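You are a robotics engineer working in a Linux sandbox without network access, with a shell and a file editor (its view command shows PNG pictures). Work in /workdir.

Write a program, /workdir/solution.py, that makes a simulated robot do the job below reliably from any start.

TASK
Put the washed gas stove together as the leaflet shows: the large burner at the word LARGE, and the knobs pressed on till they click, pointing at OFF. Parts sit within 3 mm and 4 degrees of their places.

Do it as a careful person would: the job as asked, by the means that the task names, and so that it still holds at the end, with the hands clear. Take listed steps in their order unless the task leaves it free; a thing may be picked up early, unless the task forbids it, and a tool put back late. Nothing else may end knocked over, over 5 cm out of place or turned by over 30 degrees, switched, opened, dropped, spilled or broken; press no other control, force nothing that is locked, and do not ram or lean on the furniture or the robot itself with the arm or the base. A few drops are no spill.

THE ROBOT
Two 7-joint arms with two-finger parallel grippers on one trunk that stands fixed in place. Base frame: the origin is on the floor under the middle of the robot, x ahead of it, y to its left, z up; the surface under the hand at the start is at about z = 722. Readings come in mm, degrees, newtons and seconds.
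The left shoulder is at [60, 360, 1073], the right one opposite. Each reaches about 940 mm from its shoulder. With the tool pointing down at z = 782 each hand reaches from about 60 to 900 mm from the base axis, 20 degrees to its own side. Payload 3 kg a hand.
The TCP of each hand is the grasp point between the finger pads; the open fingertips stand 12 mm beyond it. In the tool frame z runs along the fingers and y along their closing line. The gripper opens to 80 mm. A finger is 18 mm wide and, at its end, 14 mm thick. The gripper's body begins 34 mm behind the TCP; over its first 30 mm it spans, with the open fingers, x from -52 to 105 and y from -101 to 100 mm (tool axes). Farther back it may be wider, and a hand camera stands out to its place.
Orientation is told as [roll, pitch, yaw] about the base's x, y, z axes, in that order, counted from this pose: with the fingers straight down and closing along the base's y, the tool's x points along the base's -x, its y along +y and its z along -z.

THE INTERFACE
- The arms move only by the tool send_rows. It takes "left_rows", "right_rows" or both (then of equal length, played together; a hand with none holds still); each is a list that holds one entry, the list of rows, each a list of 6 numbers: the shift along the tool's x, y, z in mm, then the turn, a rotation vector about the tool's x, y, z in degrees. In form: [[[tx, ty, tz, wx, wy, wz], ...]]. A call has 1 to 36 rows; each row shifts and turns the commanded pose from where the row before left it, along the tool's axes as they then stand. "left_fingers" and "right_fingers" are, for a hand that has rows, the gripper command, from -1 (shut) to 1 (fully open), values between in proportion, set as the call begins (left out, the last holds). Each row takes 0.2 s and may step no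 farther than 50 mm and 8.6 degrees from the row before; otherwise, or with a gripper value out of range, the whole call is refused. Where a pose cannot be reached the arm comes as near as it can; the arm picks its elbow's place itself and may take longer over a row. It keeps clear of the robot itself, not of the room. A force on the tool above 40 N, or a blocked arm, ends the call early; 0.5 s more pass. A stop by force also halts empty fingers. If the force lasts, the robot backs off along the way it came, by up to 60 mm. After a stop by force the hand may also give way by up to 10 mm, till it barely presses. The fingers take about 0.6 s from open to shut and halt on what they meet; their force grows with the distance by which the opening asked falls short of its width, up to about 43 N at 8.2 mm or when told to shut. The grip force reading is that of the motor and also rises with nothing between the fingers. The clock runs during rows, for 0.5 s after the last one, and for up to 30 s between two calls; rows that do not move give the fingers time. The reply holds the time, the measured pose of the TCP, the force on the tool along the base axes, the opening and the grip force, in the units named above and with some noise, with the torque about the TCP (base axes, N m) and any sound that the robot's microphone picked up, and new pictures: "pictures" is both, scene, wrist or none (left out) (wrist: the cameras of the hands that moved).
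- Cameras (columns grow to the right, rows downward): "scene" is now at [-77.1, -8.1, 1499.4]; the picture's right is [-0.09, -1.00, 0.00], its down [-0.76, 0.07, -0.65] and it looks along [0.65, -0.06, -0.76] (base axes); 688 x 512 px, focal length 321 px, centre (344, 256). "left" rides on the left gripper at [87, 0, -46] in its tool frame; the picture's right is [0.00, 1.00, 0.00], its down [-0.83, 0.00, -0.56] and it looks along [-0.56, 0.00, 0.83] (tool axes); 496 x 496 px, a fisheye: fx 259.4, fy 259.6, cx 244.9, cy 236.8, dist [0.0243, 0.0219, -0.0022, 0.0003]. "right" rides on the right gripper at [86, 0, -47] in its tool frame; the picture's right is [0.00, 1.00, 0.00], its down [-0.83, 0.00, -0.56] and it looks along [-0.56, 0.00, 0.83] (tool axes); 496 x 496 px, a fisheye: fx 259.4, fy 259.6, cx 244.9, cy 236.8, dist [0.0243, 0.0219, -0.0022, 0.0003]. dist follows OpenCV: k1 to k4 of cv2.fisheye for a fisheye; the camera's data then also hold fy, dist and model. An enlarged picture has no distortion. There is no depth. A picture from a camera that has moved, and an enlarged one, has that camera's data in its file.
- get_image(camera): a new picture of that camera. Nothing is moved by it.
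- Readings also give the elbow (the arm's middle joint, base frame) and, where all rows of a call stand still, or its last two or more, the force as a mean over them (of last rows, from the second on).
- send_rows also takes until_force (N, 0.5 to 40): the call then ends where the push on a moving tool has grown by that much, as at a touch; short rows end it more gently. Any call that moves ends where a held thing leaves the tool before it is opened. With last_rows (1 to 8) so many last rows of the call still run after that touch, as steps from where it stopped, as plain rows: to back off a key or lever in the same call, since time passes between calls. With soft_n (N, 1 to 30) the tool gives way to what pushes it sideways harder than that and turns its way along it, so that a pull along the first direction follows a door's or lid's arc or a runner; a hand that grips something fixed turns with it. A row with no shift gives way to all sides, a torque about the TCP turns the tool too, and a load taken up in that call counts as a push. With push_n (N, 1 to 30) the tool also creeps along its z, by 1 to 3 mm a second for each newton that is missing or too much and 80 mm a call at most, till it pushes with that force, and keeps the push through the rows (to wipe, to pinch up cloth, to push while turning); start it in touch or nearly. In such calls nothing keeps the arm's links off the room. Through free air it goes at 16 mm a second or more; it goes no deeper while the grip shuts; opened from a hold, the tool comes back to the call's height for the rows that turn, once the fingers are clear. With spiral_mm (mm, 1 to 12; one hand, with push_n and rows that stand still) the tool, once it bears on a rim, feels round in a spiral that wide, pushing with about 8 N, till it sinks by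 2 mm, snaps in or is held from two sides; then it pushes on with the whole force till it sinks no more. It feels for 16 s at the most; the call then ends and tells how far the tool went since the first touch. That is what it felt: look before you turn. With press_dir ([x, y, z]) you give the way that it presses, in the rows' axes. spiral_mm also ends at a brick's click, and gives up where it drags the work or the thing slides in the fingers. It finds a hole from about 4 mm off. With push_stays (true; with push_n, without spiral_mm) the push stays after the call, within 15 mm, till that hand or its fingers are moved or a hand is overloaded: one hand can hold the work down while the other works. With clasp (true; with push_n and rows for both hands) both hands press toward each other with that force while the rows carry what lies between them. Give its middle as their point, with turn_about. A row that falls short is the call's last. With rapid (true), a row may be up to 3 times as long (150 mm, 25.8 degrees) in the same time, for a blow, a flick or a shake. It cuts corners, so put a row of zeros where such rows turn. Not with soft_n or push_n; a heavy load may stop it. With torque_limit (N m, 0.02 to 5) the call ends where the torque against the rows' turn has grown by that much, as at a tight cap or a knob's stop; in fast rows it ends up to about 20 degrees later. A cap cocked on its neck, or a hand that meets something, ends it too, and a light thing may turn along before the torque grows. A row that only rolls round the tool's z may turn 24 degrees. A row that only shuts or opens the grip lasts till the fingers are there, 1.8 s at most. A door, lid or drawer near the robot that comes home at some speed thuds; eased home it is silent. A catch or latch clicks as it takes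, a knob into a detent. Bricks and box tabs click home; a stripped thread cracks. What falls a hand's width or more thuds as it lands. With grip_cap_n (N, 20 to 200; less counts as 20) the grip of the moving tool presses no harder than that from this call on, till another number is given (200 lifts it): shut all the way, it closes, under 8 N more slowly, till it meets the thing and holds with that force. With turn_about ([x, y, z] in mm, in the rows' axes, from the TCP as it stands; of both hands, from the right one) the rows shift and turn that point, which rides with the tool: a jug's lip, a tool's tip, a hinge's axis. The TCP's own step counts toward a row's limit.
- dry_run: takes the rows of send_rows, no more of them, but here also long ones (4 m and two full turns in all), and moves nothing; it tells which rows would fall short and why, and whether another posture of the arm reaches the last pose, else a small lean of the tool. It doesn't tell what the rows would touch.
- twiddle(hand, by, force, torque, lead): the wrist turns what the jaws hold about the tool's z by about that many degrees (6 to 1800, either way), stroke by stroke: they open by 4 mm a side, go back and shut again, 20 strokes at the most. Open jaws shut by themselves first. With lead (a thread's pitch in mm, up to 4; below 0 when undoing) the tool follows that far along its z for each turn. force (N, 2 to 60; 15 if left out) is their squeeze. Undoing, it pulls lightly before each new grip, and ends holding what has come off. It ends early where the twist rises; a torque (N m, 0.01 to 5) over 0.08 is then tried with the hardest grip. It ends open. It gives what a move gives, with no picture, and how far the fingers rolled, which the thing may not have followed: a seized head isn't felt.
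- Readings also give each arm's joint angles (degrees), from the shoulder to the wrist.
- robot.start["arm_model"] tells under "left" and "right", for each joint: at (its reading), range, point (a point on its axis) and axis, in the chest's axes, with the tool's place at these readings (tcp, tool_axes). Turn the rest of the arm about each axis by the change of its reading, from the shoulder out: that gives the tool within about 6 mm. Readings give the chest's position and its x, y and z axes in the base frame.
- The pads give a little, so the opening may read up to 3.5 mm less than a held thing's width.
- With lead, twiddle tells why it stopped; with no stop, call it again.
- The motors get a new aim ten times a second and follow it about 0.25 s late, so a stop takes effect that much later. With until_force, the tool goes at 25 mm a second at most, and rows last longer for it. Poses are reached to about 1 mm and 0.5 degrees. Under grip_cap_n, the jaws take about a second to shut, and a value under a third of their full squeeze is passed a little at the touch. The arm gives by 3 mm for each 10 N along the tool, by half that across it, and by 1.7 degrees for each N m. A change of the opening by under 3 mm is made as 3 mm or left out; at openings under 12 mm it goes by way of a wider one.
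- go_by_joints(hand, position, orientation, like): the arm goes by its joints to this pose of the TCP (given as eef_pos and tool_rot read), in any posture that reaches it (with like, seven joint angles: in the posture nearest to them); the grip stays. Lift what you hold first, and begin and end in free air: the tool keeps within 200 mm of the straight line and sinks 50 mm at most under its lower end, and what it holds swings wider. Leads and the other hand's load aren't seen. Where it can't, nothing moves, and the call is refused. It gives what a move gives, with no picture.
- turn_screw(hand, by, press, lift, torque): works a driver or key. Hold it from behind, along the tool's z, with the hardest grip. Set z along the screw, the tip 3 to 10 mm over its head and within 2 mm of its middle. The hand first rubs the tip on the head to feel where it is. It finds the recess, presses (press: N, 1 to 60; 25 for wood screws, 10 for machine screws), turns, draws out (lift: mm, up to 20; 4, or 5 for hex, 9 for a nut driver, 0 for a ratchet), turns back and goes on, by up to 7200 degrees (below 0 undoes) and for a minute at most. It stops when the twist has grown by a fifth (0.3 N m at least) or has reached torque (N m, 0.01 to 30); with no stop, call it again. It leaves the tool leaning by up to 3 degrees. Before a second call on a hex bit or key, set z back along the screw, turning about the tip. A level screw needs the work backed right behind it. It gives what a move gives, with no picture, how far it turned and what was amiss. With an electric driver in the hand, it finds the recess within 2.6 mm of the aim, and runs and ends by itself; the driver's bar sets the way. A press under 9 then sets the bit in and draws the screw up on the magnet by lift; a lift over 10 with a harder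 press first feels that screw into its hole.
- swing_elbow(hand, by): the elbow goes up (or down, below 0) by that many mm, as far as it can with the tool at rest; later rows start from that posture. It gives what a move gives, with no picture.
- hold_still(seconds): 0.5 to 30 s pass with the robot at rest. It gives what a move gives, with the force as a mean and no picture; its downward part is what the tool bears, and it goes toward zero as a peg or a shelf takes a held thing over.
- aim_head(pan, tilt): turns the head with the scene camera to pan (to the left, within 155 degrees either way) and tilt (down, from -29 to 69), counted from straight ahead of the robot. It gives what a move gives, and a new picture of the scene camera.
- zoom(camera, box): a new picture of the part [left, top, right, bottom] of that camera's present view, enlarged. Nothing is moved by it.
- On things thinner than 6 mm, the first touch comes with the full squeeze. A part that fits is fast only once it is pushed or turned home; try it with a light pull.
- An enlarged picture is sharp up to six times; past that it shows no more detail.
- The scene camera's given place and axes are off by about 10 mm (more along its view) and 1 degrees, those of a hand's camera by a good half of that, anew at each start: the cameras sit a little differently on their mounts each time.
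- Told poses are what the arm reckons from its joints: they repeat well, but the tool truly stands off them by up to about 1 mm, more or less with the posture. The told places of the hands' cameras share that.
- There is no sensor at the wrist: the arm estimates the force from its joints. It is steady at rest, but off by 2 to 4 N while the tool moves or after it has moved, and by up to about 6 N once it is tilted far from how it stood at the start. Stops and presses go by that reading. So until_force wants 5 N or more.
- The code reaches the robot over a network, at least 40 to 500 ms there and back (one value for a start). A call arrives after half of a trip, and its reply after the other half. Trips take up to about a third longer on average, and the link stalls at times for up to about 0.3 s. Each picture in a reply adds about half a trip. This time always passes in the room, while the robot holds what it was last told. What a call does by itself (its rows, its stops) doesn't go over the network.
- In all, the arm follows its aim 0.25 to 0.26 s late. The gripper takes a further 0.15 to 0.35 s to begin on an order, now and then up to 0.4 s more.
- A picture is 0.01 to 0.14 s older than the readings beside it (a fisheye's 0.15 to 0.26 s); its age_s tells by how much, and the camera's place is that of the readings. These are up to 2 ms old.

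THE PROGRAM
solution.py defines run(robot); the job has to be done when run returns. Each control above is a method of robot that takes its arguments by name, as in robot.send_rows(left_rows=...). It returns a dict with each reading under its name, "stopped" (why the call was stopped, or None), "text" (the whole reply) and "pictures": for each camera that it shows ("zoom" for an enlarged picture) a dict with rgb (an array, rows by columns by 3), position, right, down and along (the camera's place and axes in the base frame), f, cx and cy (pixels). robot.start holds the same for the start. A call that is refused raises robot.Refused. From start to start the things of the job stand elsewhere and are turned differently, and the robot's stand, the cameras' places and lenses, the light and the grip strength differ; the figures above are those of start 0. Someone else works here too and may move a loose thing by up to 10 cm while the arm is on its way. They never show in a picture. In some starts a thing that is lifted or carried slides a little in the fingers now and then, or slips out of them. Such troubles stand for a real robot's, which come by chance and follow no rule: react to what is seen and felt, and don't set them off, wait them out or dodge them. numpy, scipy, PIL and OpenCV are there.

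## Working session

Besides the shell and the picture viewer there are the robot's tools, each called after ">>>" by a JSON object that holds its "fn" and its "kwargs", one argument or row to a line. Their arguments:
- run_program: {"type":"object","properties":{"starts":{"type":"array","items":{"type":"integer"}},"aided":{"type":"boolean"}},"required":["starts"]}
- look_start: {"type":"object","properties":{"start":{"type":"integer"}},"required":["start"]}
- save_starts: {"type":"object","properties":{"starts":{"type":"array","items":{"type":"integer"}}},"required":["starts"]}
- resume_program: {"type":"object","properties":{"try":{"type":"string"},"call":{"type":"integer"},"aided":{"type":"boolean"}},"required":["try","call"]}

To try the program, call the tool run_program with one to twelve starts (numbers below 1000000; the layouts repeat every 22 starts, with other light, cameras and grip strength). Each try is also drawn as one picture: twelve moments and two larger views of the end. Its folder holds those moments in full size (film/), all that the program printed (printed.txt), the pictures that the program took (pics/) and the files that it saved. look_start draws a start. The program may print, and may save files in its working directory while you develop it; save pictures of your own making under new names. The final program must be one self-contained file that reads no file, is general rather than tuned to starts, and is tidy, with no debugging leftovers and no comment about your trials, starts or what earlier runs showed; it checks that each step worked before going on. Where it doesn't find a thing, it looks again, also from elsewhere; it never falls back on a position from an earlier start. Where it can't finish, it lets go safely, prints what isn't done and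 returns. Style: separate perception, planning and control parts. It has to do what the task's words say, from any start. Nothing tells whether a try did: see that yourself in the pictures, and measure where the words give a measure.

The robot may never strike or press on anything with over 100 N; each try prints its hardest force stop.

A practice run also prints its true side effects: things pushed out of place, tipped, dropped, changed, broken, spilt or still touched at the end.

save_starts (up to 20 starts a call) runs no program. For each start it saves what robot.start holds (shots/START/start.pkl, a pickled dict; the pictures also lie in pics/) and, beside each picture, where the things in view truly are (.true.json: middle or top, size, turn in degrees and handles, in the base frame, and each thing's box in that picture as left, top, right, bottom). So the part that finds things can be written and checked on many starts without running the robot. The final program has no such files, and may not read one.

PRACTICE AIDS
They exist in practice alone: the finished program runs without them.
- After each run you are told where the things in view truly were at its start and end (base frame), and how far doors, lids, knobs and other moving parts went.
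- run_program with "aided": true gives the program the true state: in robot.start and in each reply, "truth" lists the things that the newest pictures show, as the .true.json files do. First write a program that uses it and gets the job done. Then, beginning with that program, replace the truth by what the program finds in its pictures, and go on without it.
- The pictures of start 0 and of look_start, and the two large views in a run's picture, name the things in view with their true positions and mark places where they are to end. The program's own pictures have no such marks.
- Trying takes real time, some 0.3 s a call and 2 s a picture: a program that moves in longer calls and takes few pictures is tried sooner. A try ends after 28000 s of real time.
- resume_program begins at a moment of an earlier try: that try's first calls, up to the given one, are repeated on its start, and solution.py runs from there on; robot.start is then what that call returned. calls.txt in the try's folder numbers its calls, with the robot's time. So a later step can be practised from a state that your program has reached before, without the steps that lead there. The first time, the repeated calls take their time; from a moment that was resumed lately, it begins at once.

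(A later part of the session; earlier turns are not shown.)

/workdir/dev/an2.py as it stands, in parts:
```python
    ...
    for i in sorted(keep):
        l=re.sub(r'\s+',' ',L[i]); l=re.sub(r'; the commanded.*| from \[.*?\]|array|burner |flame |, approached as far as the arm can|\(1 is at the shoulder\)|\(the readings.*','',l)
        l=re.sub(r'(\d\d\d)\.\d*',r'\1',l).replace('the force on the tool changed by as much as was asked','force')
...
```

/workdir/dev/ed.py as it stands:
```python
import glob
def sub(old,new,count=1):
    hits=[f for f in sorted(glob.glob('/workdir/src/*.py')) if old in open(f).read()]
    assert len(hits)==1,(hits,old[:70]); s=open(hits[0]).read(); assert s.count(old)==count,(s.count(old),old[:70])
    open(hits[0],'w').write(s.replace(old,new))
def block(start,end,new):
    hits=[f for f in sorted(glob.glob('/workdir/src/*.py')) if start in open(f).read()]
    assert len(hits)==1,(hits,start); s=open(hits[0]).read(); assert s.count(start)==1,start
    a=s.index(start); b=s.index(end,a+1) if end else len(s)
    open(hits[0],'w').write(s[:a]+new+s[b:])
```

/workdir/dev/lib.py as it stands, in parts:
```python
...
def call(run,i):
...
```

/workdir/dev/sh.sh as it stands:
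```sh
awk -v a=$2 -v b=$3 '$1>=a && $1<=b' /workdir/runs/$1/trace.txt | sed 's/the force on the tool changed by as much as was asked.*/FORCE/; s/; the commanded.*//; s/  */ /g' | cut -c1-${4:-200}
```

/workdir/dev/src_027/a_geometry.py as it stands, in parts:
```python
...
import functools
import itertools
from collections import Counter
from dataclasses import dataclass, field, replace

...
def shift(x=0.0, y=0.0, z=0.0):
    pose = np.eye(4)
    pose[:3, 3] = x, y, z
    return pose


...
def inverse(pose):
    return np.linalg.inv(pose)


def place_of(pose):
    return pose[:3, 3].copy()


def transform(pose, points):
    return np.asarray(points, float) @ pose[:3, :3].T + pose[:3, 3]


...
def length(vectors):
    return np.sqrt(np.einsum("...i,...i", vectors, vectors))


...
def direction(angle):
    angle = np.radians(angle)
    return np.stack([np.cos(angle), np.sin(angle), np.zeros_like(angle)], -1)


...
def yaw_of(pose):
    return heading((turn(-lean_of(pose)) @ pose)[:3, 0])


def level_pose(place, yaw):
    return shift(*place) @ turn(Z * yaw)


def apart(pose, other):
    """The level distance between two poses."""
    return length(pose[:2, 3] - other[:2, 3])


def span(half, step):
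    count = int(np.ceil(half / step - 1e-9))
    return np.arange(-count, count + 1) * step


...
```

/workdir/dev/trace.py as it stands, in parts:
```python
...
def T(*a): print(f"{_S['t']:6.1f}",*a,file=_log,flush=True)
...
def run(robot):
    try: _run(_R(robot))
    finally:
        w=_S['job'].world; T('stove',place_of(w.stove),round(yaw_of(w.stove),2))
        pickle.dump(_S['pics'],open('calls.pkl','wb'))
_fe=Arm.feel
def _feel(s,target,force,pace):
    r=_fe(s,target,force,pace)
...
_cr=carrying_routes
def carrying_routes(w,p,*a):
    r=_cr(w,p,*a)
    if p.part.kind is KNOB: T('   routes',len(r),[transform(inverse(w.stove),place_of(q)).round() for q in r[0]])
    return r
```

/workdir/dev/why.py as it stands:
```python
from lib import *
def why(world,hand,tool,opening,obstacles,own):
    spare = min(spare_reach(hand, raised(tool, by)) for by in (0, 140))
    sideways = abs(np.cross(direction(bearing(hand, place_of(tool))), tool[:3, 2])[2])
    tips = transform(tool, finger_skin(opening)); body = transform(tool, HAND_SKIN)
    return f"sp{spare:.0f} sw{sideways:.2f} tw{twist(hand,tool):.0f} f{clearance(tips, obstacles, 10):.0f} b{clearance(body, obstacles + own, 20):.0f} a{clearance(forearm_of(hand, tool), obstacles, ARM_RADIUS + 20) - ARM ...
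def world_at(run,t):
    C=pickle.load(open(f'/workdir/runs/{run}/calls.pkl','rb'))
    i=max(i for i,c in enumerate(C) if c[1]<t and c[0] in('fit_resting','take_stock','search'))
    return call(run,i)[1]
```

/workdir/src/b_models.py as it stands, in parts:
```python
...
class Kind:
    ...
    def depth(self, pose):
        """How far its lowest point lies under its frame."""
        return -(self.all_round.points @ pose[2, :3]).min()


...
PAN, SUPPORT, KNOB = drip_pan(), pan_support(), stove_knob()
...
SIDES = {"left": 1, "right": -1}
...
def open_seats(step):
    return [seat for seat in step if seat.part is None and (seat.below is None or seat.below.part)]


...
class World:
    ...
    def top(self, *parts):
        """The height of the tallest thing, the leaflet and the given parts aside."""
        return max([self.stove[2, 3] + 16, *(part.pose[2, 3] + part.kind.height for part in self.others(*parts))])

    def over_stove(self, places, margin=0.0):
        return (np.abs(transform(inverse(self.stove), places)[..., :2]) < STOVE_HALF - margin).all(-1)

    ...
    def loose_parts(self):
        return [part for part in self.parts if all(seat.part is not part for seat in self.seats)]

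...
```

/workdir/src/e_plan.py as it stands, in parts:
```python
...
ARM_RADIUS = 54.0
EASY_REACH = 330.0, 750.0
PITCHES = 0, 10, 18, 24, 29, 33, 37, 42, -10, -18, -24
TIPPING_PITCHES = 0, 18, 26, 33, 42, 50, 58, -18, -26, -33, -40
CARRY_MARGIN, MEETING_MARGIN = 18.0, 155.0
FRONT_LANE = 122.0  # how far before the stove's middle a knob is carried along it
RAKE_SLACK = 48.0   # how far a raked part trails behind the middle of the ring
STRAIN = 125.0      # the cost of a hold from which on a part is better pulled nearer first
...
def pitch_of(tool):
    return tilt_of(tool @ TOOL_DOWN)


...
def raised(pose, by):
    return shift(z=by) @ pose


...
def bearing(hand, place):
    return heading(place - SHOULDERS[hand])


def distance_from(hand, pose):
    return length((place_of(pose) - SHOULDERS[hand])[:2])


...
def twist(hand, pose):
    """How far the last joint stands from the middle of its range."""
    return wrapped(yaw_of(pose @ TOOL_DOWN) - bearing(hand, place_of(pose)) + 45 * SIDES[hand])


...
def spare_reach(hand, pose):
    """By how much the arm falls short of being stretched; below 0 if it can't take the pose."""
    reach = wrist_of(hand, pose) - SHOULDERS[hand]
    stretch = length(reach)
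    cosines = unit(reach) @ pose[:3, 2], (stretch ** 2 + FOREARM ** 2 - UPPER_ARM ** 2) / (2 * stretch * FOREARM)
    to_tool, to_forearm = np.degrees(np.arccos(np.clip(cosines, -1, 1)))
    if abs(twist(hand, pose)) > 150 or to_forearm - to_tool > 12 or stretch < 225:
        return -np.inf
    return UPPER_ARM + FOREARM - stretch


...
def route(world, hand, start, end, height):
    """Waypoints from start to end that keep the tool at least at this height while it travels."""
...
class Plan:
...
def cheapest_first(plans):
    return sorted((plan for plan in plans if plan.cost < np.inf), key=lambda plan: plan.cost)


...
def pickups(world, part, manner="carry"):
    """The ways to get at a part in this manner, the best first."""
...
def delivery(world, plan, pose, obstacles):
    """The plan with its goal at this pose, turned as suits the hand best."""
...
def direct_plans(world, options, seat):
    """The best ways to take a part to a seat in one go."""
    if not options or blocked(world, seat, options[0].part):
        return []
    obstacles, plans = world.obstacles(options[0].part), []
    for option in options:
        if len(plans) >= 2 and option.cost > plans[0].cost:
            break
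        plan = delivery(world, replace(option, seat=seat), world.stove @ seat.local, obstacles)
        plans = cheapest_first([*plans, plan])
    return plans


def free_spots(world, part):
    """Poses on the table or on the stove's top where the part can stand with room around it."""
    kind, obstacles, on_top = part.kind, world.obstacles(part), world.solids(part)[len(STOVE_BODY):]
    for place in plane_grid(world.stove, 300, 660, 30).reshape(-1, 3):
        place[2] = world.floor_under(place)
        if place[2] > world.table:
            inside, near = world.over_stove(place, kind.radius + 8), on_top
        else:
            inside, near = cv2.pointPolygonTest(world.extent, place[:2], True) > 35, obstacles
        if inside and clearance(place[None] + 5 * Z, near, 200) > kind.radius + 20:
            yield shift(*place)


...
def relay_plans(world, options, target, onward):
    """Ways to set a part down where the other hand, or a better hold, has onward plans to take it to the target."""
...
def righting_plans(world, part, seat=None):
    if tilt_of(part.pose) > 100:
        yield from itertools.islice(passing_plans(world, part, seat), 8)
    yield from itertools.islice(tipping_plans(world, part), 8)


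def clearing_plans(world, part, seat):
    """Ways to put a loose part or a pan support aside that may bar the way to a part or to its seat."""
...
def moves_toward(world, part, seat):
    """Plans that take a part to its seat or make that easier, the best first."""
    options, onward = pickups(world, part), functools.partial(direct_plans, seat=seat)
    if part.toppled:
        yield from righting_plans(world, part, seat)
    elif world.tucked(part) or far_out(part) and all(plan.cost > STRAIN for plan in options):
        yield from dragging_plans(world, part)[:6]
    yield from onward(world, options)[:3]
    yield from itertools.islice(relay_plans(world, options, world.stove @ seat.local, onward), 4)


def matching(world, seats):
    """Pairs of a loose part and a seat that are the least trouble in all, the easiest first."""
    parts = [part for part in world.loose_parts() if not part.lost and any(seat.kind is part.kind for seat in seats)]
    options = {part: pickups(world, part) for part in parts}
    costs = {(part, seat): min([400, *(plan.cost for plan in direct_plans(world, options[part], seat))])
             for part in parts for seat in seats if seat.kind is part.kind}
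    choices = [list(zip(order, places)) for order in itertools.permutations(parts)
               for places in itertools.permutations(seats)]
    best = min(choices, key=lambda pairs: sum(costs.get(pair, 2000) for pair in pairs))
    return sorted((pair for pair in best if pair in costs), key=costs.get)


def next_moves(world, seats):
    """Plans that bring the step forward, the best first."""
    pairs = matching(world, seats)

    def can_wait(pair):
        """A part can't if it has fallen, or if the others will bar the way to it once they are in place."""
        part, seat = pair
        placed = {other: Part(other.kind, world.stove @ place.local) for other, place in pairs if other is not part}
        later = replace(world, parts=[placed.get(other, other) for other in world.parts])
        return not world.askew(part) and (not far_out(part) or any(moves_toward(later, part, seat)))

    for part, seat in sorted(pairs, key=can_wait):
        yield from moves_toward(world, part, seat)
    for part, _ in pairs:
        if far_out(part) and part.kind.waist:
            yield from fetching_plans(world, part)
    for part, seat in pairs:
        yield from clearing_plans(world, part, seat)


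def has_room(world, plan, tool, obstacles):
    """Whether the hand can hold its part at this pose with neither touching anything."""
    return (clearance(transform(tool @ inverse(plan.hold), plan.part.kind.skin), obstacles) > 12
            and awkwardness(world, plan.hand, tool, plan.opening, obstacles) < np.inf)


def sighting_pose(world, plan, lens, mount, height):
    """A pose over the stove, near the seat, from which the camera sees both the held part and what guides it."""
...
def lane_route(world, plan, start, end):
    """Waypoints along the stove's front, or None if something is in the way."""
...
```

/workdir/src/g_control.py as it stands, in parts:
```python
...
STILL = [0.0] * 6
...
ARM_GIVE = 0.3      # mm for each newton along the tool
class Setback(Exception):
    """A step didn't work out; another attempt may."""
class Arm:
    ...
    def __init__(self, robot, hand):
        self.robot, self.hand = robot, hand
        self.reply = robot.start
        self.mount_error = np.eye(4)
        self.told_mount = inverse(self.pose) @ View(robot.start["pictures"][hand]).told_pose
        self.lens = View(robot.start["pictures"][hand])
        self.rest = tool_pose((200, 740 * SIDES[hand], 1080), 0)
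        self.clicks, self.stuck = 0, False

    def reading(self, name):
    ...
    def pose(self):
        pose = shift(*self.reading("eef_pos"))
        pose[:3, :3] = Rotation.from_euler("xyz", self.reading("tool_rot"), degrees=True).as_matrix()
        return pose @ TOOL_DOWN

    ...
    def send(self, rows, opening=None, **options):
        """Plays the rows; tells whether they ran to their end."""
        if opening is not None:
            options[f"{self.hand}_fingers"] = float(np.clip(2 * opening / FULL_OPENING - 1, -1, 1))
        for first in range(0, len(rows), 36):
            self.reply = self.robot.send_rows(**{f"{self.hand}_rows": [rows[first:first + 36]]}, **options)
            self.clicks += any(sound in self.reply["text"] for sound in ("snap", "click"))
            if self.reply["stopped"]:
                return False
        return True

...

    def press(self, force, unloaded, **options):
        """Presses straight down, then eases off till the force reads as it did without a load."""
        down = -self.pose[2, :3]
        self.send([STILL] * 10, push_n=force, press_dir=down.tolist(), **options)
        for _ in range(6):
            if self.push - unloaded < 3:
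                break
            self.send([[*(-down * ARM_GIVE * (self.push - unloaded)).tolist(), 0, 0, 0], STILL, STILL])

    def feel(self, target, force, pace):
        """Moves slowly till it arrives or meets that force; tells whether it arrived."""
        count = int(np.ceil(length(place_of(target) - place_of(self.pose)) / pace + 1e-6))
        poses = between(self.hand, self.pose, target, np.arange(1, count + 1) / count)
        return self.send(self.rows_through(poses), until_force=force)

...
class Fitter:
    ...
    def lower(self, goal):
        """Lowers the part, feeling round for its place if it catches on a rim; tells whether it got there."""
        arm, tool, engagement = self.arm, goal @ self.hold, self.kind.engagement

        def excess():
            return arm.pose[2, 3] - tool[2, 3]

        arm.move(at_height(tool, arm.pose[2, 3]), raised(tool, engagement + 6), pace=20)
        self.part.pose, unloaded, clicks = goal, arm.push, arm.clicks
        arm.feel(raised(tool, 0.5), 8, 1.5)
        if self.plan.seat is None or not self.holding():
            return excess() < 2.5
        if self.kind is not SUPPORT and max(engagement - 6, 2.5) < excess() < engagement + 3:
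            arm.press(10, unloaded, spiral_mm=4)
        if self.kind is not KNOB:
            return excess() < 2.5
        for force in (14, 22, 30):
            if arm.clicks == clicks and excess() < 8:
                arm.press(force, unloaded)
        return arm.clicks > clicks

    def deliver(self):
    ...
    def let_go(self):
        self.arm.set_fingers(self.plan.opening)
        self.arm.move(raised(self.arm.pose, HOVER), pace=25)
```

```bash
cd /workdir/dev && for f in ../runs/02*/trace.txt ../runs/01[5-9]*/trace.txt; do grep -H -B5 -A6 "passed its limit" $f | grep -q "o 11\." && { echo == $f; grep -B5 -A6 "passed its limit" $f | sed 's/the force on the tool changed by as much as was asked.*/FORCE/; s/; the commanded.*//; s/  */ /g; s/(the readings.*//' | cut -c1-140; }; done | head -90; grep -B4 "heard: pop" ../runs/026*/trace.txt | sed 's/  */ /g' | cut -c20-170
```

```text
== ../runs/021_start5/trace.txt
 634.2 PLAN right knob [ 342.8 -666.1 712.1] pitch 0 cost 6 right spindle
 646.3 #76 take_stock 2 seen; lost [] moved []
 653.9 #77 fit_resting knob 0.84+0.63 [ 0.8 0.2 -1. ][-0.1 -0.4 -0.7]
 661.7 #78 fit_held 0.95+0.66 [0.2 0.1 0. ][-0. -0. 0.3]
 661.7 #79 fit_guide 0.89+0.65 [-0.7 0.1 0. ]
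 667.5 >> stopped in row 9 (right hand): the force on the tool passed its limit at 40 N 
 667.5 at [381.9, -86.9, 827.0] [-0.2, 0.0, -0.9] F [1.4, -0.6, 1.2] o 11.2 [-66. -27. 116. 148. 53. 31. 4.]
 668.6 >> stopped in row 2 (right hand): the force on the tool passed its limit at 40 N 
 668.6 at [381.9, -87.1, 826.8] [-0.2, -0.1, -0.9] F [0.6, -0.3, -0.1] o 11.2 [-66. -27. 116. 148. 53. 31. 4.]
 671.4 at [381.8, -87.4, 897.0] [-0.2, 0.4, -0.9] F [-0.1, -0.4, 0.2] o 11.2 [-42. -24. 87. 149. 40. 40. 12.]
 671.4 #80 fit_held 0.96+0.64 [-0.1 -0.3 -0. ][-0. -0. 0.1]
 671.4 #81 fit_guide 0.91+0.67 [-1. 0. 0.]
 678.5 >> stopped in row 13 (right hand): FORCE
 678.5 at [381.4, -87.4, 815.8] [-0.2, -0.1, -0.4] F [-0.1, 0.1, -0.5] o 11.2 [-71. -27. 120. 148. 54. 29. 3.]
== ../runs/026_start20/trace.txt
2011.6 #152 fit_held 0.73+0.52 [-11.4 -0. 12. ][-0.2 11.8 0.1]
2011.6 #153 fit_guide 0.91+0.64 [-0.3 -0.4 0. ]
2021.0 at [410.6, 81.6, 831.5] [-0.3, -12.2, 6.2] F [-5.2, -2.9, 13.3] o 11.0 [ 32. 25. 18. 127. -41. 25. 79.]
2022.2 at [410.6, 81.6, 831.5] [-0.3, -11.9, 6.2] F [-3.7, -1.4, 3.1] o 11.0 [ 32. 25. 19. 127. -40. 25. 78.]
2024.8 at [410.4, 82.4, 831.4] [-0.4, -12.4, 6.1] F [-7.6, -8.3, 21.7] o 11.0 [ 32. 25. 18. 127. -41. 25. 79.]
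2025.7 >> stopped in row 2 (right hand): the force on the tool passed its limit at 40 N 
2025.7 at [409.4, 82.4, 831.1] [-0.4, -12.5, 6.2] F [-2.2, -0.3, -0.3] o 11.0 [ 33. 25. 18. 127. -41. 25. 79.]
2028.3 at [409.1, 82.7, 830.8] [-0.5, -13.1, 6.0] F [-12.3, -10.0, 30.6] o 11.0 [ 33. 25. 17. 127. -42. 25. 81.]
2029.5 at [409.4, 82.9, 830.9] [-0.5, -12.7, 6.0] F [-5.4, -2.4, 8.0] o 11.0 [ 33. 25. 18. 127. -42. 25. 80.]
2034.8 #154 fit_held 0.66+0.57 [2.4 0. 1. ][ 0.4 -0.9 -0.3]
2034.8 #155 fit_guide 0.90+0.69 [-0.3 -0.4 0. ]
2041.0 >> stopped in row 13 (right hand): FORCE
== ../runs/026_start40/trace.txt
1922.7 #150 fit_held 0.87+0.49 [-0.2 -0.1 0. ][-0. 0. -0.]
1922.7 #151 fit_guide 0.80+0.73 [ 0. 0.3 -0. ]
1928.0 >> stopped in row 8 (right hand): FORCE
1928.0 at [368.6, -18.8, 843.3] [-0.2, 0.9, -179.0] F [3.5, 0.4, 1.2] o 11.0 [ -9. 19. 52. 144. -34. 28. -108.]
1932.5 >> the right tool went since the first touch: [2.4, 0.0, -14.1]
1932.5 >> stopped in row 10 (right hand): the force on the tool passed its limit at 40 N 
1932.5 at [371.2, -18.7, 829.1] [-0.2, 0.9, -179.0] F [2.2, 0.6, -0.4] o 11.0 [ -6. 22. 48. 143. -38. 27. -106.]
1935.0 at [371.5, -18.5, 829.0] [-0.2, 0.6, -178.8] F [-0.2, -3.4, 15.4] o 11.0 [ -6. 22. 48. 143. -38. 27. -106.]
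1936.2 at [371.5, -18.5, 829.0] [-0.2, 0.6, -178.8] F [2.2, 2.2, -0.5] o 11.0 [ -6. 22. 48. 143. -38. 27. -106.]
1938.8 at [371.7, -18.4, 828.9] [-0.1, 0.2, -178.6] F [-0.5, -5.1, 22.5] o 11.0 [ -6. 22. 48. 142. -38. 27. -107.]
1940.0 at [371.3, -18.4, 829.0] [-0.2, 0.6, -178.9] F [2.6, 0.6, -2.7] o 11.0 [ -6. 22. 48. 143. -38. 27. -106.]
1942.6 at [372.1, -18.3, 828.3] [0.1, 0.8, -179.1] F [-0.1, -5.5, 29.0] o 11.2 [ -5. 22. 48. 142. -38. 27. -106.]
== ../runs/029_start117/trace.txt
2400.4 #147 fit_held 0.83+0.56 [-0.9 -0.4 -0.1][-0.2 -1.7 0.1]
2409.1 UNWIND left 12.4 [-28. 17. 21. 128. 78. 89. -39.] None
2412.2 #148 ridge_turn 1.4
2419.3 MEET left [ 560.1 29.6 1005.4] 11.2 [-2.4 0.6 0.1] [-14. 21. 31. 126. 95. 71. -40.]
2419.3 MEET right [ 559.3 -2.2 1004.4] 37.2 [ 0.6 0.4 -0.1] [ -8. 32. 26. 126. 113. 91. -144.]
2423.5 >> stopped in row 7 (right hand): the force on the tool passed its limit at 47 N 
2423.5 at [547.8, -96.4, 974.4] [148.1, -58.9, -61.5] F [-1.9, -1.9, -2.1] o 55.2 [ -14. 34. 21. 130. 104. 101. -146.]
2423.5 SETBACK the right arm was stopped (stopped in row 7 (right hand): the force on the tool passed its limit at 47 N 
2436.3 >> stopped in row 6 (left hand): FORCE
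2436.3 at [501.9, 55.6, 816.0] [-0.1, 0.0, -90.0] F [-1.7, 0.8, 1.3] o 11.2 [ 14. 25. 19. 129. -17. 28. -43.]
2436.3 felt False [-0.3 0.1 4.6] [-1.7 0.8 1.3]
2452.6 #149 fit_resting pan support 0.60+0.44 [-3. -2.1 0.2][-0.3 -0.1 1.7]
2457.3 #150 fit_resting pan support 0.73+0.59 [ 1.2 -0.3 0.2][-0.2 -0.3 -0. ]
2462.2 #151 fit_resting small burner cap 0.69+0.80 [-0.5 -0.4 0.3][ 0.5 0. -0. ]
== ../runs/016_start8/trace.txt
 620.8 #69 fit_guide 0.95+0.70 [-0. -0.5 0. ]
 626.1 >> stopped in row 8 (right hand): FORCE
 626.1 at [357.9, -140.3, 831.6] [0.5, -0.6, 1.8] F [0.1, -0.2, 2.8] o 11.4
 627.9 >> heard: snap
 627.9 >> stops so far: 1, the hardest at 46 N
 627.9 >> stopped in row 6 (right hand): the force on the tool passed its limit at 46 N 
 627.9 at [358.1, -140.6, 829.2] [0.0, -0.6, 2.0] F [-3.1, -0.8, 1.8] o 11.4
 629.1 >> stops so far: 1, the hardest at 46 N
 629.1 at [358.1, -140.6, 829.2] [0.0, -0.6, 2.0] F [-3.5, -0.6, 4.2] o 11.4
 630.9 >> stops so far: 1, the hardest at 46 N
 632.9 >> stops so far: 1, the hardest at 46 N
 632.9 #70 fit_resting knob 0.82+0.66 [-0.2 0.1 0.1][ 0.5 -0.2 0.9]
== ../runs/017_start11/trace.txt
 747.5 #78 take_stock 2 seen; lost [] moved []
 755.3 #79 fit_resting knob 0.94+0.78 [-0.1 -0. -0.2][-0.4 -0.1 -0.8]
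 764.1 #80 fit_held 1.00+0.79 [-0.2 -0.5 -0. ][ 0. -0. 0.1]
 764.1 #81 fit_guide 0.95+0.70 [-0.4 0. 0. ]
 769.7 >> stops so far: 1, the hardest at 40 N
 769.7 >> stopped in row 5 (right hand): the force on the tool passed its limit at 40 N 
 769.7 at [420.1, 42.0, 826.0] [0.1, 0.1, -6.7] F [0.2, -2.4, 2.7] o 11.0
 773.5 >> the right tool went since the first touch: [-0.5, -0.2, -10.9]
 773.5 >> stops so far: 1, the hardest at 40 N
 773.5 >> stopped in row 10 (right hand): it sank and bears again, or is held from two sides
 773.5 at [419.7, 41.8, 815.0] [0.2, 0.0, -6.6] F [0.5, -1.5, 1.4] o 11.0
 776.4 >> stops so far: 1, the hardest at 40 N
== ../runs/019_start13/trace.txt
 627.2 #79 fit_resting knob 0.86+0.70 [ 0.5 0.1 -0.2][0. 0. 0.2]
 636.3 #80 fit_held 0.97+0.70 [-0.2 -0.6 -0. ][ 0. -0. 0.3]
 636.3 #81 fit_guide 0.89+0.62 [-0.3 -0.3 0. ]
 641.2 >> stopped in row 7 (left hand): FORCE
 641.2 at [366.4, 415.8, 828.3] [-0.2, -0.3, 0.2] F [0.4, 0.6, 0.9] o 11.2 [ 60. -12. -83. 169. -43. 17. 19.]
 642.1 >> stopped in row 2 (left hand): the force on the tool passed its limit at 40 N 
 642.1 at [366.4, 415.9, 828.1] [-0.2, -0.3, 0.2] F [1.6, 0.0, -0.7] o 11.2 [ 60. -12. -83. 169. -43. 16. 19.]
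/trace.txt-1539.1 at [381.5, 27.9, 814.7] [0.5, -0.2, -171.2] F [2.3, 1.7, 5.3] o 11.0 [ 160. -52. -113. 130. -69. 51. -94.]
/trace.txt-1550.1 UNWIND right 74.4 0.2 None
/trace.txt-1556.5 PLAN left knob [382.2 28. 785.3] pitch 0 cost 6 middle spindle
/trace.txt-1567.7 #131 fit_resting knob 0.79+0.59 [1.1 0.6 1.4][ 0.9 -0.2 0.6]
/trace.txt:1571.0 >> heard: pop

/trace.txt-1587.1 at [408.7, 113.3, 821.3] [-0.1, -1.7, 4.5] F [-1.6, -4.7, 8.3] o 11.3 [ 82. 33. -28. 119. 25. 33. 33.]
/trace.txt-1606.0 UNWIND right 61.4 0.5 None
/trace.txt-1606.0 PLAN left knob [407.1 112.4 793.5] pitch 0 cost 7 left spindle
/trace.txt-1615.2 #141 fit_resting knob 0.80+0.63 [-1.1 0.8 -0.2][0.2 0.2 1.5]
/trace.txt:1618.4 >> heard: pop
```

```bash
cd /workdir/dev && cp -r ../src src_030 && python - <<'E'
from ed import *
# sounds
sub("import itertools\n","import itertools\nimport re\n")
sub("        self.clicks, self.stuck = 0, False\n","        self.stuck = False\n        self.latched = False    # whether a catch was last heard to take rather than to pop open\n")
sub("""            self.clicks += any(sound in self.reply["text"] for sound in ("snap", "click"))
""","""            for sound in re.findall(r"\\b(?:snap|click|pop)\\b", self.reply["text"]):
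                self.latched = sound != "pop"
""")
block("    def press(self, force, unloaded","    def feel(",'''    def press(self, force, unloaded, **options):
        """Presses straight down and eases off; on what has clicked home a light push stays."""
        down = -self.pose[2, :3]
        self.send([STILL] * 10, push_n=force, press_dir=down.tolist(), **options)
        for _ in range(6):
            surplus = self.push - unloaded - 7 * self.latched
            if surplus < 3:
                break
            self.send([[*(-down * ARM_GIVE * surplus).tolist(), 0, 0, 0], STILL, STILL])

''')
sub("self.part.pose, unloaded, clicks = goal, arm.push, arm.clicks","self.part.pose, unloaded, arm.latched = goal, arm.push, False")
sub("            if arm.clicks == clicks and excess() < 8:","            if not arm.latched and excess() < 8:")
sub("        return arm.clicks > clicks\n","        return arm.latched\n")
sub("""        finally:
            self.let_go()
""","""        finally:
            self.let_go()
        if self.kind is KNOB and self.plan.seat and not self.arm.latched:
            raise Setback("the knob came loose again")
""")
block("    obstacles, plans = world.obstacles(options[0].part), []\n    for option in options:","def free_spots(",'''    obstacles, pose, plans = world.obstacles(options[0].part), world.stove @ seat.local, []
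    for option in options:
        if len(plans) >= 2 and option.cost > plans[0].cost:
            break
        cramp = max(PRESSING_REACH - distance_from(option.hand, pose), 0) * (seat.kind is KNOB)
        plan = delivery(world, replace(option, seat=seat, cost=option.cost + cramp), pose, obstacles)
        plans = cheapest_first([*plans, plan])
    return plans


''')
sub("EASY_REACH = 330.0, 750.0\n","EASY_REACH = 330.0, 750.0\nPRESSING_REACH = 400.0  # nearer than this an arm is folded too far to press evenly\n")
# reach across the body, and plans for each hand
sub("""    if abs(twist(hand, pose)) > 150 or to_forearm - to_tool > 12 or stretch < 225:
""","""    across_trunk = -SIDES[hand] * bearing(hand, place_of(pose)) > 66
    if across_trunk or abs(twist(hand, pose)) > 150 or to_forearm - to_tool > 12 or stretch < 225:
""")
block("    yield from onward(world, options)[:3]","def matching(",'''    by_hand = [[plan for plan in options if plan.hand == hand]
               for hand in sorted(SIDES, key=lambda hand: distance_from(hand, part.pose))]
    yield from cheapest_first(plan for own in by_hand for plan in onward(world, own)[:3])
    for own in by_hand:
        yield from itertools.islice(relay_plans(world, own, world.stove @ seat.local, onward), 4)


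''')
sub("""    for part, seat in pairs:
        yield from clearing_plans(world, part, seat)
""","""    for part, seat in pairs:
        if not part.toppled and not pickups(world, part):
            yield from righting_plans(world, part)
        yield from clearing_plans(world, part, seat)
""")
# away from the table's edge
sub("    for part, seat in sorted(pairs, key=can_wait):","    for part, seat in sorted(pairs, key=lambda pair: (can_wait(pair), exposure(world, pair[0].pose))):")
sub("def matching(",'''def exposure(world, pose):
    """How far a pose lies outside the inner part of the table, from where nothing is likely to roll off."""
    place = (inverse(world.stove) @ pose)[:2, 3]
    return 0.0 if world.over_stove(place_of(pose)) else length(place - np.clip(place, *INNER_TABLE))


def matching(''')
sub("RAKE_SLACK = 48.0 ","INNER_TABLE = (40, -440), (600, 440)    # corners in the stove's frame\nRAKE_SLACK = 48.0 ")
block("def carrying_routes(",None,'''def inward_route(world, plan, start):
    """Waypoints that take a part away from the table's edge, low over the table, as far as there is room."""
    def risk(tool):
        return exposure(world, tool @ inverse(plan.hold)) + apart(tool, start) / 4

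    obstacles, first = world.obstacles(plan.part), raised(start, 30)
    rays = ([shift(*way * distance) @ first for distance in range(15, 270, 15)]
            for way in direction(yaw_of(world.stove) + span(90, 22.5)))
    free = (itertools.takewhile(lambda tool: risk(tool) < risk(first) and has_room(world, plan, tool, obstacles), ray)
            for ray in rays)
    last = min(itertools.chain([first], *free), key=risk)
    return [first, last] if risk(last) < risk(first) - 20 else []


def carrying_routes(world, plan, start, lens, mount):
    """Waypoints for the loaded hand: first the ways on which a slip would do the least harm, last the plain one.

    A knob had best go low and before the burners, since it could hardly be got out of one.
    """
    kind, inward = plan.part.kind, inward_route(world, plan, start)
    sag = max(kind.depth(pose) for pose in (plan.part.pose, plan.goal))
    end = sighting_pose(world, plan, lens, mount, world.top(plan.part) + sag + CARRY_MARGIN)
    if kind is KNOB and plan.seat:
        low = sighting_pose(world, plan, lens, mount, plan.goal[2, 3] + kind.height + CARRY_MARGIN)
        if lane := lane_route(world, plan, [start, *inward][-1], low):
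            yield inward + lane
    if inward:
        yield inward + route(world, plan.hand, inward[-1], end, end[2, 3])
    yield route(world, plan.hand, start, end, end[2, 3])
''')
E
python - <<'E'
s=open('/workdir/dev/trace.py').read()
s=s.replace("""    r=_cr(w,p,*a)
    if p.part.kind is KNOB: T('   routes',len(r),[transform(inverse(w.stove),place_of(q)).round() for q in r[0]])""","""    r=list(_cr(w,p,*a))
    T('   routes',len(r),*[transform(inverse(w.stove),place_of(q)).round().astype(int) for q in r[0]])""")
open('/workdir/dev/trace.py','w').write(s)
E
cat plansim.py; cat > q2.py <<'E'
from why import *
def show(W,seats,n=4):
    t=time.time()
    for p in itertools.islice(next_moves(W,seats),n): print(p.hand,p.part.kind.name,place_of(p.part.pose),p.manner,round(pitch_of(p.part.pose@p.hold)),round(p.cost),p.seat and p.seat.name,place_of(p.goal),round(time.time()-t,1))
V,W,p,c=call('030_start121',97); p.pose=level_pose((255.25,-386.87,W.table),3.5); p.lost=False
show(W,open_seats(W.steps[5]))
p.pose=level_pose((255.25,-386.87,W.table),80); print('ridge across'); show(W,open_seats(W.steps[5]))
W=world_at('030_start119',2900); print([(o.kind.name,place_of(o.pose).round(),o.lost) for o in W.loose_parts()])
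E
python q2.py
```

```text
from lib import *
import json
def outline(W):
    pts=np.vstack([transform(p.pose,p.kind.skin) for p in W.others()]+[transform(W.stove,STOVE_CORNERS)])
    return cv2.convexHull(pts[:,:2].astype(np.float32))
def sim(W,steps,tag):
    out=[]; t=time.time(); W.extent=outline(W)
    for step in steps:
        for it in range(9):
            seats=[s for s in step if s.part is None]
            if not seats: break
            plan=next(next_moves(W,seats),None)
            if plan is None: out.append('FAIL'); break
            out.append(f"{plan.hand[0].upper()}{tilt_of(plan.hold@TOOL_DOWN):.0f}"+(plan.seat.name[0] if plan.seat else f'{plan.manner}{apart(plan.goal,plan.part.pose):.0f}')+(f'({plan.cost:.0f})' if plan.cost>90 else ''))
            plan.part.pose=plan.goal
            if plan.catch:
                plan.catch.pose=W.grounded(shift(*plan.pull-unit(plan.pull)*48)@plan.goal); out.append(f'pull{length(plan.pull):.0f}>{distance_from(plan.hand,plan.catch.pose):.0f}'); plan.part.pose=refuge(W,plan).goal
            if plan.seat: plan.seat.part=plan.part
        out.append('|')
    print(tag,' '.join(out),f'{time.time()-t:.0f}s',flush=True)
if __name__=='__main__':
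  for k,o in pickle.load(open('worlds.pkl','rb')).items():
    if len(sys.argv)<2 or str(k) in sys.argv: W=mkworld(o); sim(W,W.steps,k)
right knob [ 255.25 -386.87  718.63] carry 33 92 middle spindle [387.81 196.66 792.63] 0.0
right knob [ 255.25 -386.87  718.63] carry 37 102 middle spindle [387.81 196.66 792.63] 0.0
right knob [ 255.25 -386.87  718.63] carry 42 114 middle spindle [387.81 196.66 792.63] 0.0
right knob [ 255.25 -386.87  718.63] carry 33 75 None [571.44  24.66 790.63] 0.6
ridge across
right knob [ 255.25 -386.87  718.63] tip 29 197 None [ 590.11 -339.83  722.25] 0.8
right knob [ 255.25 -386.87  718.63] tip 29 213 None [ 590.11 -339.83  719.62] 1.0
right knob [ 255.25 -386.87  718.63] tip 33 217 None [ 590.11 -339.83  720.94] 1.2
right knob [ 255.25 -386.87  718.63] tip 29 227 None [ 590.11 -339.83  719.95] 1.4
[('pan support', array([ 441., -510.,  871.]), True), ('knob', array([ 612., -563.,  720.]), True), ('knob', array([ 491., -653.,  720.]), True)]
```

```bash
cd /workdir && wc -l src/*.py && (cd dev && nohup python plansim.py > plansim.log 2>&1 &) ; cat src/h_job.py
```

```text
   249 src/a_geometry.py
   286 src/b_models.py
   245 src/c_view.py
   315 src/d_scene.py
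   620 src/e_plan.py
   355 src/g_control.py
   296 src/h_job.py
  2366 total
# ======================================================================================
# The job
# ======================================================================================

# Close views for calibration: the left hand's yaw, pitch, distance and slant.
SOCKET_ASPECT = 0, 0, 220, 22
PANEL_ASPECTS = (0, 0, 250, 22), (40, -18, 190, 42), (-60, 22, 170, 5), (-130, -10, 200, 35), (-185, 20, 180, 12)
SURVEY_TARGETS = (300, 130), (330, 440), (10, 470)
SEARCH_TARGETS = [(x, y, 0) for y in (480, 0, -480) for x in (-20, 260)]
STOVE_SLACK = (20, 20, 20, 0, 0, 5)
PATIENCE = 18       # the most attempts at one step


class Job:
    def __init__(self, robot):
        self.robot = robot
        self.arms = {hand: Arm(robot, hand) for hand in SIDES}
        self.world = World()
        self.steps = []
        self.attempts = Counter()

    # Getting about

    def way_to(self, arm, pose, start=None):
        start = arm.pose if start is None else start
        return [pose] if self.world.stove is None else route(self.world, arm.hand, start, pose, self.world.top() + 45)

    def straighten(self, arm):
        """Unwinds an arm that needs it, high above the table."""
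        if arm.winding > 55 or arm.stuck:
            outward = (place_of(arm.pose) - SHOULDERS[arm.hand]) * (1, 1, 0)
            place = SHOULDERS[arm.hand] + unit(outward) * min(length(outward), 620)
            aloft = shift(*place - place_of(arm.pose)) @ arm.pose
            self.attempt(arm.move, at_height(arm.pose, place[2]), aloft)
            arm.swing_to(plumb(aloft))

    def park(self, arm):
        if not arm.is_at(arm.rest, 10):
            self.straighten(arm)
            arm.move(*self.way_to(arm, arm.rest))
            self.straighten(arm)

    def engage(self, hand):
        """The arm in a sound posture, with the other one out of its way."""
        self.park(self.arms[OTHER[hand]])
        self.straighten(self.arms[hand])
        return self.arms[hand]

    def nearest_arm(self, place):
        return self.engage("left" if place[1] > 0 else "right")

    def face(self, arm, target, *aspect):
        for pose in viewpoints(arm.hand, arm.mount, self.world.obstacles(), target, *aspect):
            way = self.way_to(arm, pose)
            if arm.can_follow(way):
                return arm.move(*way, opening=FULL_OPENING)
        raise Setback(f"the {arm.hand} arm can't reach a place to look from")

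    def overlook(self, arm, target):
        self.face(arm, target, yaw_of(self.world.stove), 10, 360, 15)
        return arm.look()

    def survey(self, arm):
        return [self.overlook(arm, transform(self.world.stove, (x, y * SIDES[arm.hand], -STOVE_HEIGHT)))
                for x, y in SURVEY_TARGETS]

    # Getting to know the table

    def find_stove(self):
        pan, tilt = self.robot.start["head pan, tilt"]
        for aside, lower in ((0, 0), (-15, 5), (15, 5), (0, -10)):
            reply = self.robot.aim_head(pan=pan + aside, tilt=tilt + lower)
            self.world.stove = spot_stove(View(reply["pictures"]["scene"]))
            if self.world.stove is not None:
                return
        raise Setback("the stove wasn't found")

    def apply_adjustment(self, sightings):
        self.world.stove, errors = adjust(sightings, self.world.stove)
        for hand, error in errors.items():
            self.arms[hand].mount_error = error

    def calibrate(self, arm, sightings):
        """Finds how the arm's camera sits on its mount, and with it the stove's exact pose.

        Gives a view of the words on the stove.
        """
        world, side = self.world, SIDES[arm.hand]
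        middle = transform(world.stove, (-40, 0, 0))
        self.face(arm, middle, yaw_of(world.stove), 5, 330, 20)
        if not sightings:
            guesses = [world.stove @ turn(Z * yaw) for yaw in span(6, 1.5)]
            seen = locate([arm.look()], STOVE, guesses, 70, STOVE_SLACK, depth=30)
            if seen.agreement < 0.25:
                raise Setback("the stove isn't where the head saw it")
            world.stove = seen.pose
        words = arm.look_at(np.vstack([plane_grid(world.stove @ word, 20, 40, 20)[::4].reshape(-1, 3)
                                       for word in BURNER_WORDS]))
        own = sightings.setdefault(arm.hand, {})
        shots = [(burner, (25, 25), SOCKET_ASPECT) for burner in BURNERS[::2]]
        shots += [(shift(-100), (25, 80), aspect) for aspect in PANEL_ASPECTS]
        for local, halves, (yaw, *aspect) in shots:
            target = world.stove @ local
            if not self.attempt(self.face, arm, place_of(target), side * yaw, *aspect):
                continue
            view = arm.look_at(transform(target, lattice(np.eye(3), (*halves, 8), (*halves, 8)) + 8 * Z))
            seen = locate([view], STOVE_FITTINGS.moved(inverse(local)), [target], 20, (20, 20, 20, 0, 0, 2), depth=20)
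            if seen.agreement > 0.45:
                own[view] = replace(seen, points=transform(local, seen.points))
                if len(own) > 2:
                    self.apply_adjustment(sightings)
        if len(own) < 5:
            raise Setback(f"the {arm.hand} camera couldn't be calibrated")
        return arm.corrected(words)

    def calibrate_from_afar(self, arm, sightings):
        """Surveys the arm's side of the table, and adds what those views show of the stove to the calibration."""
        views = self.survey(arm)
        for _ in range(2):
            for view in map(arm.corrected, views):
                seen = refine([view], STOVE_FITTINGS, self.world.stove, (5, 5, 2, 0.3, 0.3, 1))
                if seen.agreement > 0.55:
                    sightings[arm.hand][view] = seen
            self.apply_adjustment(sightings)
        return views

    def prepare(self):
        world, sightings, surveys, large = self.world, {}, {}, None
        for arm in self.arms.values():
            self.park(arm)
        self.find_stove()
        for hand in SIDES:
            arm = self.engage(hand)
            words = self.calibrate(arm, sightings)
            large = find_large_burner(words, world.stove) if large is None else large
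            surveys[arm] = self.calibrate_from_afar(arm, sightings)
        if large is None:
            raise Setback("the word LARGE wasn't found")
        surveys = [[arm.corrected(view) for view in views] for arm, views in surveys.items()]
        self.steps = leaflet_steps(large)
        world.seats = sum(self.steps, [])
        world.parts = [Part(seat.kind) for seat in world.seats]
        world.leaflet = next(filter(None, (find_leaflet(pair, world.stove) for pair in itertools.product(*surveys))), None)
        take_stock(sum(surveys, []), world)
        corners = [transform(part.pose, part.kind.skin) for part in world.others()]
        corners = np.vstack([*corners, transform(world.stove, STOVE_CORNERS)])
        world.extent = cv2.convexHull(corners[:, :2].astype(np.float32))

    # Finding what has moved or fallen

    def circle_round(self, place):
        """Views of a place from several sides."""
        arm, views = self.nearest_arm(place), []
        for aside in (-70, 0, 70):
            if self.attempt(self.face, arm, place, bearing(arm.hand, place) + aside, 8, 260, 24):
                views.append(arm.look())
        if len(views) < 2:
            raise Setback("a place can't be seen from two sides")
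        return views

    def examine(self, part, place):
        """Looks closely round a place for a lost part, and then round the part if that lies off to a side."""
        world = self.world
        for _ in range(3):
            place = np.r_[place[:2], world.floor_under(place)]
            seen = search(self.circle_round(place), world, part, place)
            if seen.merit < 0.7:
                return
            if apart(seen.pose, shift(*place)) < (150 if seen.merit > SURE_FIND else 50):
                if seen.merit > 0.85:
                    part.pose, part.lost = seen.pose, False
                    part.pose = part.pose if world.askew(part) else world.grounded(part.pose)
                return
            place = place_of(seen.pose)

    def seek(self, part):
        """Looks for a lost part, first where it last was and then all over the table."""
        if part.pose is not None:
            self.examine(part, place_of(part.pose))
        for hand in SIDES:
            if part.lost:
                take_stock(self.survey(self.engage(hand)), self.world)
        for place in transform(self.world.stove, SEARCH_TARGETS):
            if part.lost:
                self.attempt(self.examine, part, place)

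    def verify(self, seat, view):
        """Checks that the seat's part sits in it, from more sides if the view leaves a doubt."""
        part = seat.part
        if not looks_seated(view, self.world, seat):
            seat.part, part.lost = None, True
            self.examine(part, place_of(part.pose))
            if not part.lost and sits_in(part.pose, self.world, seat):
                seat.part = part
            else:
                print(f"The {part.kind.name} doesn't sit in its place at the {seat.name}.")

    def inspect(self):
        """Checks the parts on top once more, and what lies under those that are amiss."""
        world = self.world
        for seat in reversed(world.seats):
            above = [other for other in world.seats if other.below is seat and other.kind is not SUPPORT]
            if seat.part and not any(other.part for other in above):
                arm = self.nearest_arm(place_of(world.stove))
                self.face(arm, place_of(seat.part.pose), yaw_of(world.stove), 0, 230, 22)
                self.verify(seat, arm.look())

    # Putting the parts in place

    def choose(self, seats):
        """The first plan that its arm can follow, or None."""
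        for plan in next_moves(self.world, seats):
            arm, grip, goal = self.engage(plan.hand), plan.part.pose @ plan.hold, plan.goal @ plan.hold
            onward = [goal] if plan.manner in ("hook", "pinch") else self.way_to(arm, goal, grip)
            if arm.can_follow(self.way_to(arm, grip) + onward):
                return plan
        return None

    def approach(self, plan):
        """Brings the hand over the part; tells whether the part still lies as planned."""
        arm, part, planned = self.arms[plan.hand], plan.part, plan.part.pose
        arm.move(*self.way_to(arm, raised(planned @ plan.hold, HOVER)), opening=plan.opening)
        if self.world.askew(part):
            return True
        if part not in take_stock([arm.look()], self.world):
            part.lost = True
            part.misses.append(planned @ plan.hold)
            return False
        turned = wrapped(yaw_of(part.pose) - yaw_of(planned), part.kind.symmetry) if part.kind.symmetry else 0
        part.pose = level_pose(place_of(part.pose), yaw_of(planned) + turned)
        if apart(part.pose, planned) > 5 or abs(turned) > 6:
            return False
        if pitch_of(arm.pose) > 20 and arm.winding > 15:
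            arm.raise_elbow()
        arm.move(raised(part.pose @ plan.hold, HOVER))
        return True

    def advance(self, number):
        """Makes one attempt at a step of the leaflet."""
        seats = open_seats(self.steps[number])
        parts = [part for part in self.world.loose_parts() if any(seat.kind is part.kind for seat in seats)]
        self.attempts[number] += 1
        for part in parts:
            if part.lost:
                self.seek(part)
        plan = self.choose(seats)
        if plan is None:
            self.attempts[number] += PATIENCE // 3
            for part in parts:
                part.lost = True
            raise Setback(f"no {seats[0].kind.name} is in sight and within reach")
        if self.approach(plan):
            self.world.unseat(plan.part)
            Fitter(self.arms, self.world, plan).run()
            last = plan.sequel or plan
            if last.seat:
                last.seat.part = plan.part
                self.verify(last.seat, self.arms[last.hand].look())
            if plan.catch:
                plan.catch.lost = True
                self.seek(plan.catch)

    def steps_to_do(self):
        """The numbers of the steps that are neither done nor given up."""
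        return [number for number, step in enumerate(self.steps)
                if open_seats(step) and self.attempts[number] < PATIENCE]

    def attempt(self, action, *arguments):
        try:
            action(*arguments)
            return True
        except (Setback, self.robot.Refused) as setback:
            print(f"Setback: {setback}.")
            return False

    def report(self):
        undone = [f"the {seat.kind.name} at the {seat.name}" for seat in self.world.seats if seat.part is None]
        if not self.steps:
            print("Not done: the stove couldn't be made out, so no part was put on it.")
        elif undone:
            print(f"Not done: {', '.join(undone)}.")
        else:
            print("The stove is put together.")

    def run(self):
        if any(self.attempt(self.prepare) for _ in range(3)):
            while numbers := self.steps_to_do():
                if not self.attempt(self.advance, numbers[0]) or not self.steps_to_do():
                    self.attempt(self.inspect)
        for arm in self.arms.values():
            self.attempt(self.park, arm)
        self.report()


def run(robot):
    Job(robot).run()
```

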